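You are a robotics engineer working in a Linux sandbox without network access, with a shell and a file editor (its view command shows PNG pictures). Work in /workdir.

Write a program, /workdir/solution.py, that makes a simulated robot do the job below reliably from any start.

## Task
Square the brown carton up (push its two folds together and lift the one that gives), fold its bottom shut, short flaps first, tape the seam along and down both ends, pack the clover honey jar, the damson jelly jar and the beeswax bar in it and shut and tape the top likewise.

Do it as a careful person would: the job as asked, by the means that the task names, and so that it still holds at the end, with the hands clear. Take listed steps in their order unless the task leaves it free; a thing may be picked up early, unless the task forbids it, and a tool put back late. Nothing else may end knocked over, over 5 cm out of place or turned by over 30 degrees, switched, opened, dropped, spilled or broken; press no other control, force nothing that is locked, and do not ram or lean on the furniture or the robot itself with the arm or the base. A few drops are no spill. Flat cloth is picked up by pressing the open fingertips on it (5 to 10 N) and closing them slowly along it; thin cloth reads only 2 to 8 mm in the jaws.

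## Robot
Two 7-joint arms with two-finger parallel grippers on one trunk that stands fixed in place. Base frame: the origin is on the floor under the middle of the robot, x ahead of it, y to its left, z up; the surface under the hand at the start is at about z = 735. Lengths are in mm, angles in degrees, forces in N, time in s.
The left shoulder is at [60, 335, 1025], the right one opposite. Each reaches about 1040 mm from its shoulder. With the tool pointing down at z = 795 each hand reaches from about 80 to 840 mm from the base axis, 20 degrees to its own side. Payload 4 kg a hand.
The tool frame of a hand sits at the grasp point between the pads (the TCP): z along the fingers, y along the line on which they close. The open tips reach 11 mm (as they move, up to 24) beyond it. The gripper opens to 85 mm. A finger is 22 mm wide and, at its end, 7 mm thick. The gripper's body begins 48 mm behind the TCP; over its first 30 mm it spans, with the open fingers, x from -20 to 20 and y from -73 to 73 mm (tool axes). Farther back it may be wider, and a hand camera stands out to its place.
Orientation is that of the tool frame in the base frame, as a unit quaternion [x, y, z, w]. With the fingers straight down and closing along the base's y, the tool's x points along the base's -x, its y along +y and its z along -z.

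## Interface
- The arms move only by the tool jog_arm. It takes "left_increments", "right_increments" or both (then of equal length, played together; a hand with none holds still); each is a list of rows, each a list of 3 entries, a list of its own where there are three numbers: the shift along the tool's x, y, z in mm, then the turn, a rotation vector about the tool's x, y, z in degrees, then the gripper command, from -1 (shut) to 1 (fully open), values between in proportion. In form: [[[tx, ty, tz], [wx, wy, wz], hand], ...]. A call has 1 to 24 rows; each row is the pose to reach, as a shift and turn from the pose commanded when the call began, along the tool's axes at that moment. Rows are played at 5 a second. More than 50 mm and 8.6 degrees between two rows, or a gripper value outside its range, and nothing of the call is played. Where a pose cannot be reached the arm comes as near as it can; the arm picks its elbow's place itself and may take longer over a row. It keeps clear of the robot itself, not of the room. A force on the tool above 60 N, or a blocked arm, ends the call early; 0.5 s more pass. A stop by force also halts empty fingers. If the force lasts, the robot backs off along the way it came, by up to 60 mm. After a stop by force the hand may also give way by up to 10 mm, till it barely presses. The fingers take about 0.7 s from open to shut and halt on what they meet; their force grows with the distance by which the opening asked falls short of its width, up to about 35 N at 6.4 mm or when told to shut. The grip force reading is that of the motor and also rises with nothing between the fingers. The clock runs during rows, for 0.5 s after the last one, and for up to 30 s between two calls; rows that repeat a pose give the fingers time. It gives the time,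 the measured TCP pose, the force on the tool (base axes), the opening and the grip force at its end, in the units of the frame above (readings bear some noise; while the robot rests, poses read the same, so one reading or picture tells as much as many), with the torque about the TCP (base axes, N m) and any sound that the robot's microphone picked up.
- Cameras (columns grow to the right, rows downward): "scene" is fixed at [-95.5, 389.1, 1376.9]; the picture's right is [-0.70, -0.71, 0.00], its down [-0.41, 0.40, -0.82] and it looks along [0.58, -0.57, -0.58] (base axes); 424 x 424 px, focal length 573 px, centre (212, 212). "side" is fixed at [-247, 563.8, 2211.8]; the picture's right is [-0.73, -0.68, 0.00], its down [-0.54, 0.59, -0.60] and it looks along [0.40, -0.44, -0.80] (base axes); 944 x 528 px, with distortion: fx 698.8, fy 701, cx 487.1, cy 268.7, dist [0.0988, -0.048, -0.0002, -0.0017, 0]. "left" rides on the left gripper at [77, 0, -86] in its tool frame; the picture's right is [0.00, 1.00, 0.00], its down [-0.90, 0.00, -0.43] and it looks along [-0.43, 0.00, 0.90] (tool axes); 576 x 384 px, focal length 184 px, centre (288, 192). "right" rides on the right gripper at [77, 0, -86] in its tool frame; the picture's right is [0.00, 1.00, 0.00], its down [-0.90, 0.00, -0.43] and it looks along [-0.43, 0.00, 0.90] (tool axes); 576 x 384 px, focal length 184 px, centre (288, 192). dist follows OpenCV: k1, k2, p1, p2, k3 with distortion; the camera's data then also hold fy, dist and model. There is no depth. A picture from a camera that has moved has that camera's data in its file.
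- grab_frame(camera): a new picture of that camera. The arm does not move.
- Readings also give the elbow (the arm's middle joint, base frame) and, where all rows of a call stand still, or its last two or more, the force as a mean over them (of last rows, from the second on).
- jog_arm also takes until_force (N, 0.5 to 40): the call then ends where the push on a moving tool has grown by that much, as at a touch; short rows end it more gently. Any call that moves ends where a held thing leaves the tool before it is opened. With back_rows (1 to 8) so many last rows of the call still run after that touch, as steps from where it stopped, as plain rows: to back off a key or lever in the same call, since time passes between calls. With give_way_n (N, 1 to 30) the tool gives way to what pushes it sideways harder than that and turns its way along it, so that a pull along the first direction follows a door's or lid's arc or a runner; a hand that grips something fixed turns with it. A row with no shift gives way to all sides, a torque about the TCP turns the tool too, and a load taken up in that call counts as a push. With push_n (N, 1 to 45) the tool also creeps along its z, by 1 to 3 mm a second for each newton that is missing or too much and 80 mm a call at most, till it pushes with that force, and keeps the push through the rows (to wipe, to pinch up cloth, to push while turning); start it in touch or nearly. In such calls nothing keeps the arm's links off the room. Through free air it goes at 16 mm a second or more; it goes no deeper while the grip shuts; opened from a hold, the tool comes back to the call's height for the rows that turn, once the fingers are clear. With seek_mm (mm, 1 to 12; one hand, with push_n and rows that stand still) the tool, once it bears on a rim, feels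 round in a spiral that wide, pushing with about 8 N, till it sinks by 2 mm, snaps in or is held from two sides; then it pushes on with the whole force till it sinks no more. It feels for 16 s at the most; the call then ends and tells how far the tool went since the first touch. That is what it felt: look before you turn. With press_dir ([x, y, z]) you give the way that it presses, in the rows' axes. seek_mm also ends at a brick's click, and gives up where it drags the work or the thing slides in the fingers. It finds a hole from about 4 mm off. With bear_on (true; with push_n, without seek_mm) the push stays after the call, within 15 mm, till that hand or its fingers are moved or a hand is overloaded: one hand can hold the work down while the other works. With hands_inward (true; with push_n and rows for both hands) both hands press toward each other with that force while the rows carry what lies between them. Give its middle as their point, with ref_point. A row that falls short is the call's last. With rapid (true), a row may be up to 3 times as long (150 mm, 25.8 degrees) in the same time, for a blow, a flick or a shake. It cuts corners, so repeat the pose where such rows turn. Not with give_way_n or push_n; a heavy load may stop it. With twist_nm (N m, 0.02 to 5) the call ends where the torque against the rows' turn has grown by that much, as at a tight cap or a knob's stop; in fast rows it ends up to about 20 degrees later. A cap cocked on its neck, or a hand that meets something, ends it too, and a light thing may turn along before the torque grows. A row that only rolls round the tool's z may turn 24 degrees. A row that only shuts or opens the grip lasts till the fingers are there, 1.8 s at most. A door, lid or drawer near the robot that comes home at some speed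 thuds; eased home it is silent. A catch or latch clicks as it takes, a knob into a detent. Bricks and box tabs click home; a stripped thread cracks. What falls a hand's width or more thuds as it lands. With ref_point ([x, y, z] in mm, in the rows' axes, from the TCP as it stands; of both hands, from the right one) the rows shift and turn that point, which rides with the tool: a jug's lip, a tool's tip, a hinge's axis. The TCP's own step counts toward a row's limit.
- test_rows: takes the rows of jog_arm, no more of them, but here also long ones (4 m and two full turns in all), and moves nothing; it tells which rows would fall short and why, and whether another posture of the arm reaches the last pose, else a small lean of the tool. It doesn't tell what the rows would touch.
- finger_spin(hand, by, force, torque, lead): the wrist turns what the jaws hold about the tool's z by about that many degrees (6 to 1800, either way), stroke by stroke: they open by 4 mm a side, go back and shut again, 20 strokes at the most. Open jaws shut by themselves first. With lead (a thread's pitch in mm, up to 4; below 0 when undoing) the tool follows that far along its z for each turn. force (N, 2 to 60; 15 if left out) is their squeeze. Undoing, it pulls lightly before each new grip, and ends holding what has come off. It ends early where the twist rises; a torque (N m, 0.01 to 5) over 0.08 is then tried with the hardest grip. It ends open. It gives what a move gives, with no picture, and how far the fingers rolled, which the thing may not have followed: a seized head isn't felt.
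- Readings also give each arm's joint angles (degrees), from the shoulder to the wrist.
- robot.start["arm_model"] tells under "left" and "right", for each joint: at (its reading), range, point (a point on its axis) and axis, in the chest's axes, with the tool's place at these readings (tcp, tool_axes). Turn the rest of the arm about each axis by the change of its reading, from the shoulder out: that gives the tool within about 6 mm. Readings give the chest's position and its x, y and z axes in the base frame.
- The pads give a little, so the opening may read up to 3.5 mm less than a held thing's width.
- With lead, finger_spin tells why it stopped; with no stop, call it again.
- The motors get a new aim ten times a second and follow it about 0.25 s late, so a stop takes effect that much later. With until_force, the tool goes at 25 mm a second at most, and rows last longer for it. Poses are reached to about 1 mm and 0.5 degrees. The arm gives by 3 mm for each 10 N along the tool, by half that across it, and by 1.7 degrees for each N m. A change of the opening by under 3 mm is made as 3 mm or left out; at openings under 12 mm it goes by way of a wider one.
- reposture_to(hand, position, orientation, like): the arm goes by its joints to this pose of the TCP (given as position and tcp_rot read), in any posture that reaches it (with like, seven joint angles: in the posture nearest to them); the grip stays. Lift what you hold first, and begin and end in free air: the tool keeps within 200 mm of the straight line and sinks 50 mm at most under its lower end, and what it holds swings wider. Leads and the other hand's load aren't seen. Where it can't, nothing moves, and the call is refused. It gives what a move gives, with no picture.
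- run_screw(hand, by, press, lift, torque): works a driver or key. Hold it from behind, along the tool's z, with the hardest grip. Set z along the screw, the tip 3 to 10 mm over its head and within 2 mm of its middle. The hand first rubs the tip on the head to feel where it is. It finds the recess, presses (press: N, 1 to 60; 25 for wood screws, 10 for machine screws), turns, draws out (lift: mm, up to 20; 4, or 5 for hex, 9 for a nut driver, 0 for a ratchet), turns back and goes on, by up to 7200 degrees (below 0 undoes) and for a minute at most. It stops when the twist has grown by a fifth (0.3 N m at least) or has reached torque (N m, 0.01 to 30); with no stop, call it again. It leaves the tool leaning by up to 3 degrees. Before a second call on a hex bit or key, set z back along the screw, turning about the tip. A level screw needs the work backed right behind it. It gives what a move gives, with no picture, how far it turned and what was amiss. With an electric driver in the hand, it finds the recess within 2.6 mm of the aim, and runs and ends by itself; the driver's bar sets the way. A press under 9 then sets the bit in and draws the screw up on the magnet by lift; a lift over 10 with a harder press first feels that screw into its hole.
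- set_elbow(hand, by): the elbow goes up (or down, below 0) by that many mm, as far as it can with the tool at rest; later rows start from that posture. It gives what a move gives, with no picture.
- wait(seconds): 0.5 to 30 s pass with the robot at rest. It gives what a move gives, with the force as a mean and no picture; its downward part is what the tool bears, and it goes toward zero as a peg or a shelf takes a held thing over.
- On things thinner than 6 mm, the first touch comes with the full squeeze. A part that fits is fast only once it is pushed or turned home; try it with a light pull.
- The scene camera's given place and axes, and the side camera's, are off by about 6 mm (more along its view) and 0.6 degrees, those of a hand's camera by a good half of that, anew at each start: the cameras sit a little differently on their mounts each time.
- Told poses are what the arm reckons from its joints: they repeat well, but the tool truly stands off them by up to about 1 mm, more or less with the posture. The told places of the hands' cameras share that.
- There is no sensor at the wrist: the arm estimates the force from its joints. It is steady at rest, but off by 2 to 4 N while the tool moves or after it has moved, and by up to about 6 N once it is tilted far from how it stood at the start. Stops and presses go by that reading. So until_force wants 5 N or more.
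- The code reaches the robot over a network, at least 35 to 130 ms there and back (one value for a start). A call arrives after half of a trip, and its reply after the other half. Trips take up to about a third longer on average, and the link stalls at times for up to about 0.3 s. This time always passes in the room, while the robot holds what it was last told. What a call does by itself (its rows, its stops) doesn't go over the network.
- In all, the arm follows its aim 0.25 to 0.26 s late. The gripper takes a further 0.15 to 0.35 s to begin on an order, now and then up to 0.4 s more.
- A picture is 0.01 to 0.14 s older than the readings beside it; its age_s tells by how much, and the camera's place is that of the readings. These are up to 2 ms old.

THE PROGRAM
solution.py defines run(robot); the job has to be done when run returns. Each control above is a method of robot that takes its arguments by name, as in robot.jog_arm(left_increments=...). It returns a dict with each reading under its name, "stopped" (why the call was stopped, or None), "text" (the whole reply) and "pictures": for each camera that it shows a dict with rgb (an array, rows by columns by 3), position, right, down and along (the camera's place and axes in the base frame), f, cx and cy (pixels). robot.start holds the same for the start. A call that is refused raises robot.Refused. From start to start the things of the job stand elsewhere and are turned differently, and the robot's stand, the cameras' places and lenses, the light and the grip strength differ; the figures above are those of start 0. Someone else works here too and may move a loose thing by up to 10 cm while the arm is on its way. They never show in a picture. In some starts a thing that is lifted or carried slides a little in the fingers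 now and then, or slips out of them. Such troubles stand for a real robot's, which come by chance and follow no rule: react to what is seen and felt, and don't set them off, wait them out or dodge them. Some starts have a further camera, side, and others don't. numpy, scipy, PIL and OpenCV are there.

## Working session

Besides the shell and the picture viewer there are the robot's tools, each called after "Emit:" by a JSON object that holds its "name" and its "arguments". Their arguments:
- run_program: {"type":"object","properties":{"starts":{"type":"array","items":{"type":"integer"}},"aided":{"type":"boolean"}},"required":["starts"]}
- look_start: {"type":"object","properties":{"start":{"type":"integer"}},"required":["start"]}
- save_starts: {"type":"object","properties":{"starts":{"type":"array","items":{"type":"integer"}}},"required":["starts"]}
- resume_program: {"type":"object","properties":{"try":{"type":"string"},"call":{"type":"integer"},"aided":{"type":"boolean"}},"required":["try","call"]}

Start 0 reads:
clock: 0.0
left_position: [441.4, 126.7, 1079.1]
left_tcp_rot: [0.0, 1.0, 0.0, -0.001]
left_force: [0.0, 0.0, 0.0]
left_torque: [0.0, 0.0, 0.0]
left_finger_gap: 85.1
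left_grip_force: 0.1
left_joint angles: [2.4, 20.6, -37.5, 79.5, 12.4, 84.1, 140.6]
left_elbow: [204.0, 331.0, 1420.0]
right_position: [496.6, -220.3, 1054.6]
right_tcp_rot: [0.0, 1.0, 0.0, 0.0]
right_force: [0.0, 0.0, 0.0]
right_torque: [0.0, 0.0, 0.0]
right_finger_gap: 85.1
right_grip_force: 0.2
right_joint angles: [-22.9, 31.8, -63.4, 79.5, 28.2, 85.5, 141.0]
right_elbow: [256.9, -422.0, 1385.2]
chest position: [-0.1, -0.1, 1024.8]
chest axes: [[1.0, 0.0004, 0.0], [-0.0004, 1.0, 0.0], [0.0, 0.0, 1.0]]
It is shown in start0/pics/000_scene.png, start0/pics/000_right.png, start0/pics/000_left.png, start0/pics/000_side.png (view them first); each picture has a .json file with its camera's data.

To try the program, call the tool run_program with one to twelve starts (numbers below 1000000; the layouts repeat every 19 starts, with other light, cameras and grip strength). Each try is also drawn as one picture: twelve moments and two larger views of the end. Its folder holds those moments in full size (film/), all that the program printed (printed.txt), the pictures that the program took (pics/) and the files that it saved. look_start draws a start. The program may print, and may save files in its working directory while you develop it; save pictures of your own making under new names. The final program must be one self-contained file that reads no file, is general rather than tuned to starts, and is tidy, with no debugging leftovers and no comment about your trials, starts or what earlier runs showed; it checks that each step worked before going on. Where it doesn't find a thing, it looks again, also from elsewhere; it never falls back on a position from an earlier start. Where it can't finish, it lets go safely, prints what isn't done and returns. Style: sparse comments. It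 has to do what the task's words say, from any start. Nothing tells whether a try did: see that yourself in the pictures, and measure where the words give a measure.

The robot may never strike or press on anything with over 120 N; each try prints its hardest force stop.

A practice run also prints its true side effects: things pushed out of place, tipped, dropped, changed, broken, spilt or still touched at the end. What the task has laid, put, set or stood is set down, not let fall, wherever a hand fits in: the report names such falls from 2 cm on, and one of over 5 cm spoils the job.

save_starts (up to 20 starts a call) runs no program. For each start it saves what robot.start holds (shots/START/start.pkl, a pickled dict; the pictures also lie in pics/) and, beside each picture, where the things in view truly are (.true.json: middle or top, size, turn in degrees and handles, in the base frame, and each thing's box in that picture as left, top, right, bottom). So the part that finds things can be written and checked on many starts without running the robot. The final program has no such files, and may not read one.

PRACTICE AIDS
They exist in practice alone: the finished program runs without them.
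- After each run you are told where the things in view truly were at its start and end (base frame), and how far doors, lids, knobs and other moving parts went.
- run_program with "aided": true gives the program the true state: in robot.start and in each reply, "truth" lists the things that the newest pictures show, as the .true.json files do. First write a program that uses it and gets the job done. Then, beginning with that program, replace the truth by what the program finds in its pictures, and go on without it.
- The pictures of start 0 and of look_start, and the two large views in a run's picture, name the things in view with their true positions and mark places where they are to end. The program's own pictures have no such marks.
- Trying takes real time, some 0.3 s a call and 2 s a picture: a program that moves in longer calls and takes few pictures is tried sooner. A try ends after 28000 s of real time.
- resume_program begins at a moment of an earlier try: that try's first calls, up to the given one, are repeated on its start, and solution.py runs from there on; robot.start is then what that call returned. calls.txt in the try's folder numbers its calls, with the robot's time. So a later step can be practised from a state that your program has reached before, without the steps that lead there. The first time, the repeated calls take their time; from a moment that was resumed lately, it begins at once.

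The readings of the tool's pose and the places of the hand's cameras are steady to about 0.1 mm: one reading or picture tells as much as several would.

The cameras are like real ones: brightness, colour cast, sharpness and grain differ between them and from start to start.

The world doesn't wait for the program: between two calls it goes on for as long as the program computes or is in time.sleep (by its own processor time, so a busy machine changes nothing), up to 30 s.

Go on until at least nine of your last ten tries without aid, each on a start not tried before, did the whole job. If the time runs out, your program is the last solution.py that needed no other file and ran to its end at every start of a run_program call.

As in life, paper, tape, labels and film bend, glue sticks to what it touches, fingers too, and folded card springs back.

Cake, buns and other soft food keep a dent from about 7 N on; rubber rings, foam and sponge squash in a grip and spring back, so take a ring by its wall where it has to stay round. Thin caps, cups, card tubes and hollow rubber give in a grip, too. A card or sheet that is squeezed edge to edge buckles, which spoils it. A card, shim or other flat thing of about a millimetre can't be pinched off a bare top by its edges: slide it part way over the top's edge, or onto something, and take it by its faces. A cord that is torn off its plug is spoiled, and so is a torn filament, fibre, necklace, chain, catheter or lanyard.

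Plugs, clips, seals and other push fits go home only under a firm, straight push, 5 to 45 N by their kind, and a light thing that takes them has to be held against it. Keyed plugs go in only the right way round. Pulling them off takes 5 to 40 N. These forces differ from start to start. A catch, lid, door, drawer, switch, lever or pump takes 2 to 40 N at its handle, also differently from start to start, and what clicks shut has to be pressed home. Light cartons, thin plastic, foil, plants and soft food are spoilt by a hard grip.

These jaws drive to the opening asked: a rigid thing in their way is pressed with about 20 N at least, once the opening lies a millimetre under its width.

```bash
cd /workdir; ls -laR . | head -50; nproc; free -g; python3 -c "import cv2, scipy, numpy; print(cv2.__version__, scipy.__version__, numpy.__version__)"; python3 --version
```

```text
.:
total 16
drwxr-xr-x  4 agent agent 4096 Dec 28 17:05 .
drwxr-xr-x 22 root  root  4096 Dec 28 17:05 ..
drwxr-xr-x  2 agent agent 4096 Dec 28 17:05 pics
drwxr-xr-x  3 agent agent 4096 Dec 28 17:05 start0

./pics:
total 8
drwxr-xr-x 2 agent agent 4096 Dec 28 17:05 .
drwxr-xr-x 4 agent agent 4096 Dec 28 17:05 ..

./start0:
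total 12
drwxr-xr-x 3 agent agent 4096 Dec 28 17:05 .
drwxr-xr-x 4 agent agent 4096 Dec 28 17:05 ..
drwxr-xr-x 2 agent agent 4096 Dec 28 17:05 pics

./start0/pics:
total 1744
drwxr-xr-x 2 agent agent   4096 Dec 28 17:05 .
drwxr-xr-x 3 agent agent   4096 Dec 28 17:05 ..
-rw-r--r-- 1 agent agent    194 Jan  1  1970 000_left.json
-rw-r--r-- 1 agent agent 338655 Jan  1  1970 000_left.png
-rw-r--r-- 1 agent agent    195 Jan  1  1970 000_right.json
-rw-r--r-- 1 agent agent 382222 Jan  1  1970 000_right.png
-rw-r--r-- 1 agent agent    197 Jan  1  1970 000_scene.json
-rw-r--r-- 1 agent agent 275812 Jan  1  1970 000_scene.png
-rw-r--r-- 1 agent agent    277 Jan  1  1970 000_side.json
-rw-r--r-- 1 agent agent 757188 Jan  1  1970 000_side.png
2
               total        used        free      shared  buff/cache   available
Mem:               3           0           3           0           0           3
Swap:              0           0           0
4.12.0 1.16.1 2.3.5
Python 3.13.15
```

View /workdir/start0/pics/000_scene.png

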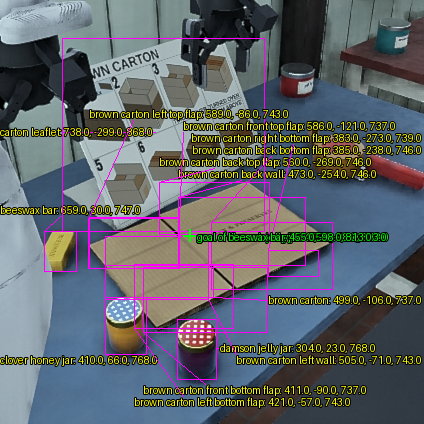

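View /workdir/start0/pics/000_side.png

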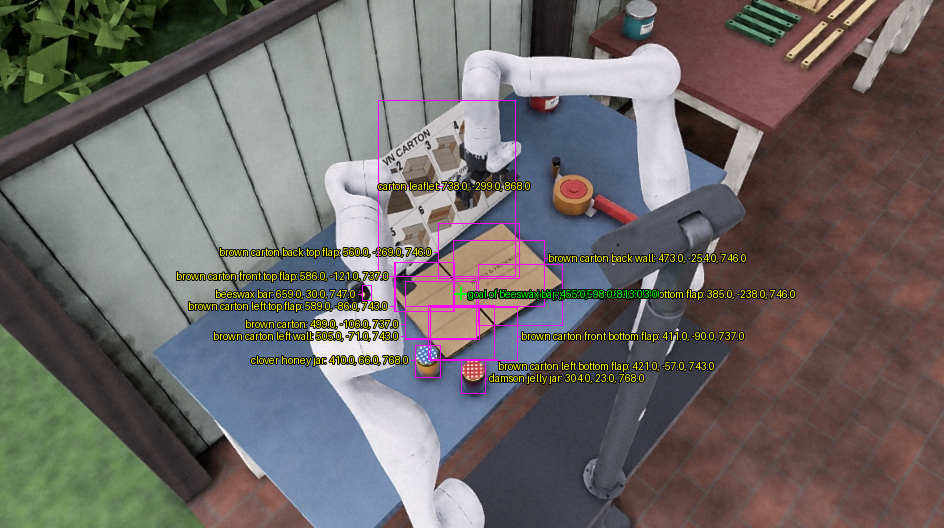

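View /workdir/start0/pics/000_left.png

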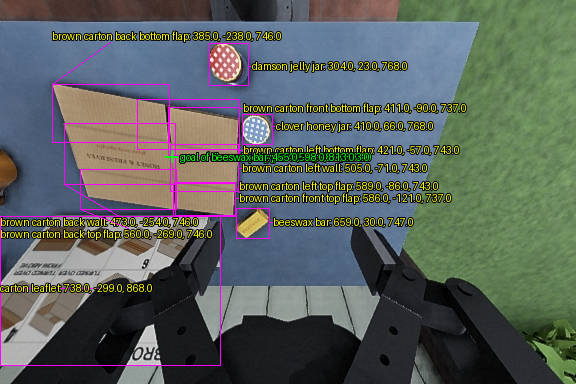

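View /workdir/start0/pics/000_right.png

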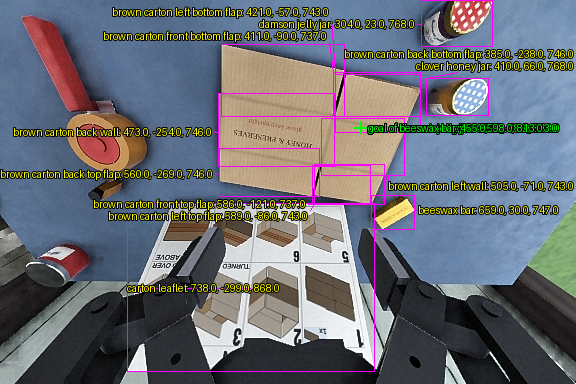

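Emit:
{"name": "save_starts", "arguments": {"starts": [0,1,2,3,4,5,6,7,8,9,10,11,12,13,14,15,16,17,18]}}

```text
shots/0: start.pkl, pics/000_scene.true.json, pics/000_right.true.json, pics/000_left.true.json, pics/000_side.true.json
shots/1: start.pkl, pics/000_scene.true.json, pics/000_right.true.json, pics/000_left.true.json, pics/000_side.true.json
shots/2: start.pkl, pics/000_scene.true.json, pics/000_right.true.json, pics/000_left.true.json, pics/000_side.true.json
shots/3: start.pkl, pics/000_scene.true.json, pics/000_right.true.json, pics/000_left.true.json, pics/000_side.true.json
shots/4: start.pkl, pics/000_scene.true.json, pics/000_right.true.json, pics/000_left.true.json, pics/000_side.true.json
shots/5: start.pkl, pics/000_scene.true.json, pics/000_right.true.json, pics/000_left.true.json, pics/000_side.true.json
shots/6: start.pkl, pics/000_scene.true.json, pics/000_right.true.json, pics/000_left.true.json, pics/000_side.true.json
shots/7: start.pkl, pics/000_scene.true.json, pics/000_right.true.json, pics/000_left.true.json, pics/000_side.true.json
shots/8: start.pkl, pics/000_scene.true.json, pics/000_right.true.json, pics/000_left.true.json, pics/000_side.true.json
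shots/9: start.pkl, pics/000_scene.true.json, pics/000_right.true.json, pics/000_left.true.json, pics/000_side.true.json
shots/10: start.pkl, pics/000_scene.true.json, pics/000_right.true.json, pics/000_left.true.json, pics/000_side.true.json
shots/11: start.pkl, pics/000_scene.true.json, pics/000_right.true.json, pics/000_left.true.json, pics/000_side.true.json
shots/12: start.pkl, pics/000_scene.true.json, pics/000_right.true.json, pics/000_left.true.json, pics/000_side.true.json
shots/13: start.pkl, pics/000_scene.true.json, pics/000_right.true.json, pics/000_left.true.json, pics/000_side.true.json
shots/14: start.pkl, pics/000_scene.true.json, pics/000_right.true.json, pics/000_left.true.json, pics/000_side.true.json
shots/15: start.pkl, pics/000_scene.true.json, pics/000_right.true.json, pics/000_left.true.json, pics/000_side.true.json
shots/16: start.pkl, pics/000_scene.true.json, pics/000_right.true.json, pics/000_left.true.json, pics/000_side.true.json
shots/17: start.pkl, pics/000_scene.true.json, pics/000_right.true.json, pics/000_left.true.json, pics/000_side.true.json
shots/18: start.pkl, pics/000_scene.true.json, pics/000_right.true.json, pics/000_left.true.json, pics/000_side.true.json
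```

```bash
cd /workdir; cat start0/pics/*.json; ls -R shots | head -40
```

```text
{"position": [363.5, 127.2, 1165.2], "right": [0.0004, 1.0, -0.0029], "down": [0.9033, 0.0008, 0.4288], "along": [0.4288, -0.0027, -0.9033], "f": 184.5, "cx": 288.0, "cy": 192.0, "age_s": 0.086}{"position": [419.4, -221.3, 1140.8], "right": [-0.0011, 1.0, -0.0026], "down": [0.9027, 0.0021, 0.4304], "along": [0.4304, -0.0018, -0.9027], "f": 184.5, "cx": 288.0, "cy": 192.0, "age_s": 0.07}{"position": [-95.5, 389.1, 1376.9], "right": [-0.7007, -0.7135, 0.0], "down": [-0.4112, 0.4038, -0.8172], "along": [0.5831, -0.5726, -0.5763], "f": 573.0, "cx": 212.0, "cy": 212.0, "age_s": 0.071}{"position": [-247.0, 563.8, 2211.8], "right": [-0.7348, -0.6782, 0.0], "down": [-0.5448, 0.5903, -0.5956], "along": [0.4039, -0.4377, -0.8033], "f": 698.8, "cx": 487.1, "cy": 268.7, "fy": 701.0, "dist": [0.0988, -0.048, -0.0002, -0.0017, 0], "model": "radial", "age_s": 0.071}shots:
0
1
10
11
12
13
14
15
16
17
18
2
3
4
5
6
7
8
9

shots/0:
pics
start.pkl

shots/0/pics:
000_left.json
000_left.png
000_left.true.json
000_right.json
000_right.png
000_right.true.json
000_scene.json
000_scene.png
000_scene.true.json
000_side.json
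000_side.png
000_side.true.json

shots/1:
```

```bash
cd /workdir; cat shots/0/pics/000_right.true.json; echo; python3 -c "
import pickle
d=pickle.load(open('shots/0/start.pkl','rb'))
for k,v in d.items():
    if k=='pictures':
        for c,p in v.items(): print(c,{a:(b if a!='rgb' else b.shape) for a,b in p.items()})
    else: print(k, v)
"
```

```text
{"time_s": 0.0, "things": [{"name": "brown carton", "centre": [499.0, -106.0, 737.0], "size": [220.0, 101.0, 4.0], "yaw": -100.0, "tilt": 0, "foot_top_z": [735.0, 738.0]}, {"name": "clover honey jar", "centre": [410.0, 66.0, 768.0], "size": [54.0, 54.0, 66.0], "yaw": 76.0, "tilt": 0, "foot_top_z": [735.0, 801.0], "box": [426, 78, 488, 115]}, {"name": "brown carton inside", "top": [455.0, -98.0, 813.0], "size": [208.0, 138.0], "yaw": -100.0}, {"name": "damson jelly jar", "centre": [304.0, 23.0, 768.0], "size": [54.0, 54.0, 66.0], "yaw": 44.0, "tilt": 0, "foot_top_z": [735.0, 801.0], "box": [421, 0, 492, 46]}, {"name": "beeswax bar", "centre": [659.0, 30.0, 747.0], "size": [85.0, 42.0, 24.0], "yaw": 131.0, "tilt": 0, "foot_top_z": [735.0, 759.0], "box": [371, 195, 414, 229]}, {"name": "brown carton back wall", "centre": [473.0, -254.0, 746.0], "moves": "turns", "axis": [-0.98, 0.17, 0.0], "pivot": [454.0, -362.0, 744.0], "now": 178.0, "shut_open": [90.0, 0.0], "box": [218, 93, 334, 166]}, {"name": "brown carton back top flap", "centre": [560.0, -269.0, 746.0], "handles": [[590.0, -274.0, 746.0]], "moves": "turns", "axis": [0.17, 0.98, 0.0], "pivot": [523.0, -262.0, 746.0], "now": 0.0, "shut_open": [90.0, 0.0], "box": [219, 148, 319, 196]}, {"name": "brown carton back bottom flap", "centre": [385.0, -238.0, 746.0], "handles": [[350.0, -268.0, 746.0]], "moves": "turns", "axis": [-0.17, -0.98, 0.0], "pivot": [423.0, -245.0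, 746.0], "now": 0.0, "shut_open": [90.0, 0.0], "box": [221, 44, 344, 116]}, {"name": "brown carton right bottom flap", "centre": [383.0, -273.0, 739.0], "handles": [[358.0, -245.0, 739.0]], "moves": "turns", "axis": [0.17, 0.98, -0.03], "pivot": [421.0, -280.0, 739.0], "now": -0.0, "shut_open": [90.0, 0.0]}, {"name": "carton leaflet", "centre": [738.0, -299.0, 868.0], "size": [420.0, 193.0, 265.0], "yaw": -90.0, "tilt": 0, "foot_top_z": [735.0, 1000.0], "box": [127, 203, 374, 371]}, {"name": "brown carton front top flap", "centre": [586.0, -121.0, 737.0], "handles": [[616.0, -127.0, 737.0]], "moves": "turns", "axis": [-0.17, -0.98, 0.0], "pivot": [549.0, -115.0, 737.0], "now": 0.0, "shut_open": [90.0, 0.0], "box": [312, 165, 370, 204]}, {"name": "brown carton left wall", "centre": [505.0, -71.0, 743.0], "moves": "turns", "axis": [-0.98, 0.17, 0.0], "pivot": [492.0, -145.0, 744.0], "now": 2.0, "shut_open": [90.0, 0.0], "box": [321, 118, 404, 175]}, {"name": "brown carton left top flap", "centre": [589.0, -86.0, 743.0], "handles": [[618.0, -91.0, 743.0]], "moves": "turns", "axis": [0.17, 0.98, -0.03], "pivot": [551.0, -80.0, 743.0], "now": 0.0, "shut_open": [90.0, 0.0], "box": [314, 164, 384, 204]}, {"name": "brown carton front bottom flap", "centre": [411.0, -90.0, 737.0], "handles": [[388.0, -50.0, 737.0]], "moves": "turns", "axis": [0.17, 0.98, 0.0], "pivot": [449.0, -97.0, 737.0], "now": 0.0, "shut_open": [90.0, 0.0], "box": [333, 72, 420, 116]}, {"name": "brown carton left bottom flap", "centre": [421.0, -57.0, 743.0], "handles": [[388.0, -75.0, 744.0]], "moves": "turns", "axis": [-0.17, -0.98, 0.03], "pivot": [459.0, -63.0, 743.0], "now": 0.0, "shut_open": [90.0, 0.0], "box": [335, 74, 420, 132]}]}
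stopped None
text clock: 0.0
left_position: [441.4, 126.7, 1079.1]
left_tcp_rot: [0.0, 1.0, 0.0, -0.001]
left_force: [0.0, 0.0, 0.0]
left_torque: [0.0, 0.0, 0.0]
left_finger_gap: 85.1
left_grip_force: 0.1
left_joint angles: [2.4, 20.6, -37.5, 79.5, 12.4, 84.1, 140.6]
left_elbow: [204.0, 331.0, 1420.0]
right_position: [496.6, -220.3, 1054.6]
right_tcp_rot: [0.0, 1.0, 0.0, 0.0]
right_force: [0.0, 0.0, 0.0]
right_torque: [0.0, 0.0, 0.0]
right_finger_gap: 85.1
right_grip_force: 0.2
right_joint angles: [-22.9, 31.8, -63.4, 79.5, 28.2, 85.5, 141.0]
right_elbow: [256.9, -422.0, 1385.2]
chest position: [-0.1, -0.1, 1024.8]
chest axes: [[1.0, 0.0004, 0.0], [-0.0004, 1.0, 0.0], [0.0, 0.0, 1.0]]
clock 0.0
left_position [441.4, 126.7, 1079.1]
left_tcp_rot [0.0, 1.0, 0.0, -0.001]
left_force [0.0, 0.0, 0.0]
left_torque [0.0, 0.0, 0.0]
left_finger_gap 85.1
left_grip_force 0.1
left_joint angles [2.4, 20.6, -37.5, 79.5, 12.4, 84.1, 140.6]
left_elbow [204.0, 331.0, 1420.0]
right_position [496.6, -220.3, 1054.6]
right_tcp_rot [0.0, 1.0, 0.0, 0.0]
right_force [0.0, 0.0, 0.0]
right_torque [0.0, 0.0, 0.0]
right_finger_gap 85.1
right_grip_force 0.2
right_joint angles [-22.9, 31.8, -63.4, 79.5, 28.2, 85.5, 141.0]
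right_elbow [256.9, -422.0, 1385.2]
chest position [-0.1, -0.1, 1024.8]
chest axes [[1.0, 0.0004, 0.0], [-0.0004, 1.0, 0.0], [0.0, 0.0, 1.0]]
scene {'position': array([ -95.5,  389.1, 1376.9]), 'right': array([-0.7007, -0.7135,  0.    ]), 'down': array([-0.4112,  0.4038, -0.8172]), 'along': array([ 0.5831, -0.5726, -0.5763]), 'f': 573.0, 'cx': 212.0, 'cy': 212.0, 'age_s': 0.071, 'rgb': (424, 424, 3)}
right {'position': array([ 419.4, -221.3, 1140.8]), 'right': array([-0.0011,  1.    , -0.0026]), 'down': array([0.9027, 0.0021, 0.4304]), 'along': array([ 0.4304, -0.0018, -0.9027]), 'f': 184.5, 'cx': 288.0, 'cy': 192.0, 'age_s': 0.07, 'rgb': (384, 576, 3)}
left {'position': array([ 363.5,  127.2, 1165.2]), 'right': array([ 4.0e-04,  1.0e+00, -2.9e-03]), 'down': array([9.033e-01, 8.000e-04, 4.288e-01]), 'along': array([ 0.4288, -0.0027, -0.9033]), 'f': 184.5, 'cx': 288.0, 'cy': 192.0, 'age_s': 0.086, 'rgb': (384, 576, 3)}
side {'position': array([-247. ,  563.8, 2211.8]), 'right': array([-0.7348, -0.6782,  0.    ]), 'down': array([-0.5448,  0.5903, -0.5956]), 'along': array([ 0.4039, -0.4377, -0.8033]), 'f': 698.8, 'cx': 487.1, 'cy': 268.7, 'fy': 701.0, 'dist': array([ 0.0988, -0.048 , -0.0002, -0.0017,  0.    ]), 'model': 'radial', 'age_s': 0.071, 'rgb': (528, 944, 3)}
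arm_model {'left': {'at': [2.43, 20.61, -37.54, 79.53, 12.41, 84.06, 140.59], 'range': [[-175.0, 175.0], [-126.0, 126.0], [-175.0, 175.0], [2.0, 145.0], [-175.0, 175.0], [-117.0, 117.0], [-175.0, 175.0]], 'point': [[60.0, 330.0, -128.4], [60.2, 335.4, 0.0], [134.5, 338.6, 196.9], [204.6, 330.6, 395.2], [360.8, 193.9, 374.8], [442.0, 126.7, 363.8], [441.7, 126.6, 196.3]], 'axis': [[0.0, 0.0, -1.0], [0.0424, 0.9991, 0.0], [0.3516, -0.0149, 0.936], [0.6035, 0.768, -0.2145], [0.7676, -0.6324, -0.1043], [0.6358, 0.7719, -0.0007], [-0.0011, 0.0, -1.0]], 'slides': [False, False, False, False, False, False, False], 'tcp': [441.5, 126.6, 54.3], 'tool_axes': [[-1.0, 0.0011, 0.0011], [0.0011, 1.0, 0.0], [-0.0011, 0.0, -1.0]]}, 'right': {'at': [-22.86, 31.82, -63.43, 79.51, 28.24, 85.54, 140.98], 'range': [[-175.0, 175.0], [-126.0, 126.0], [-175.0, 175.0], [2.0, 145.0], [-175.0, 175.0], [-117.0, 117.0], [-175.0, 175.0]], 'point': [[60.0, -330.0, -128.4], [57.9, -335.0, 0.0], [157.7, -383.9, 178.8], [256.5, -422.5, 360.5], [414.6, -287.1, 347.4], [496.5, -220.5, 339.2], [496.5, -220.3, 171.8]], 'axis': [[0.0, 0.0, 1.0], [0.3885, 0.9215, 0.0], [-0.4859, 0.2048, -0.8497], [-0.5265, 0.7073, 0.4716], [-0.7744, -0.628, 0.0772], [-0.6298, 0.7767, -0.0002], [-0.0006, -0.0002, 1.0]], 'slides': [False, False, False, False, False, False, False], 'tcp': [496.6, -220.3, 29.7], 'tool_axes': [[-1.0, -0.0003, -0.0006], [-0.0003, 1.0, 0.0002], [0.0006, 0.0002, -1.0]]}}
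```

```bash
cd /workdir; mkdir -p v; python3 -c "
import cv2,numpy as np
for cam,sc in (('scene',1),('right',0.8)):
  ims=[cv2.imread(f'shots/{i}/pics/000_{cam}.png') for i in range(19)]
  print([im.shape for im in ims])
  h,w=(424,424) if cam=='scene' else (307,460)
  ims=[cv2.resize(im,(w,h),interpolation=cv2.INTER_AREA) for im in ims]+[np.zeros((h,w,3),np.uint8)]
  for i,im in enumerate(ims): cv2.putText(im,str(i),(5,25),0,0.8,(0,255,255),2)
  cv2.imwrite(f'v/all_{cam}.png',np.vstack([np.hstack(ims[r*4:r*4+4]) for r in range(5)]))
"
```

```text
[(424, 424, 3), (424, 424, 3), (424, 424, 3), (424, 424, 3), (424, 424, 3), (424, 424, 3), (424, 424, 3), (424, 424, 3), (424, 424, 3), (424, 424, 3), (424, 424, 3), (424, 424, 3), (424, 424, 3), (424, 424, 3), (424, 424, 3), (424, 424, 3), (424, 424, 3), (424, 424, 3), (424, 424, 3)]
[(384, 576, 3), (384, 576, 3), (384, 576, 3), (384, 576, 3), (384, 576, 3), (384, 576, 3), (384, 576, 3), (384, 576, 3), (384, 576, 3), (384, 576, 3), (384, 576, 3), (384, 576, 3), (384, 576, 3), (384, 576, 3), (384, 576, 3), (384, 576, 3), (384, 576, 3), (384, 576, 3), (384, 576, 3)]
```

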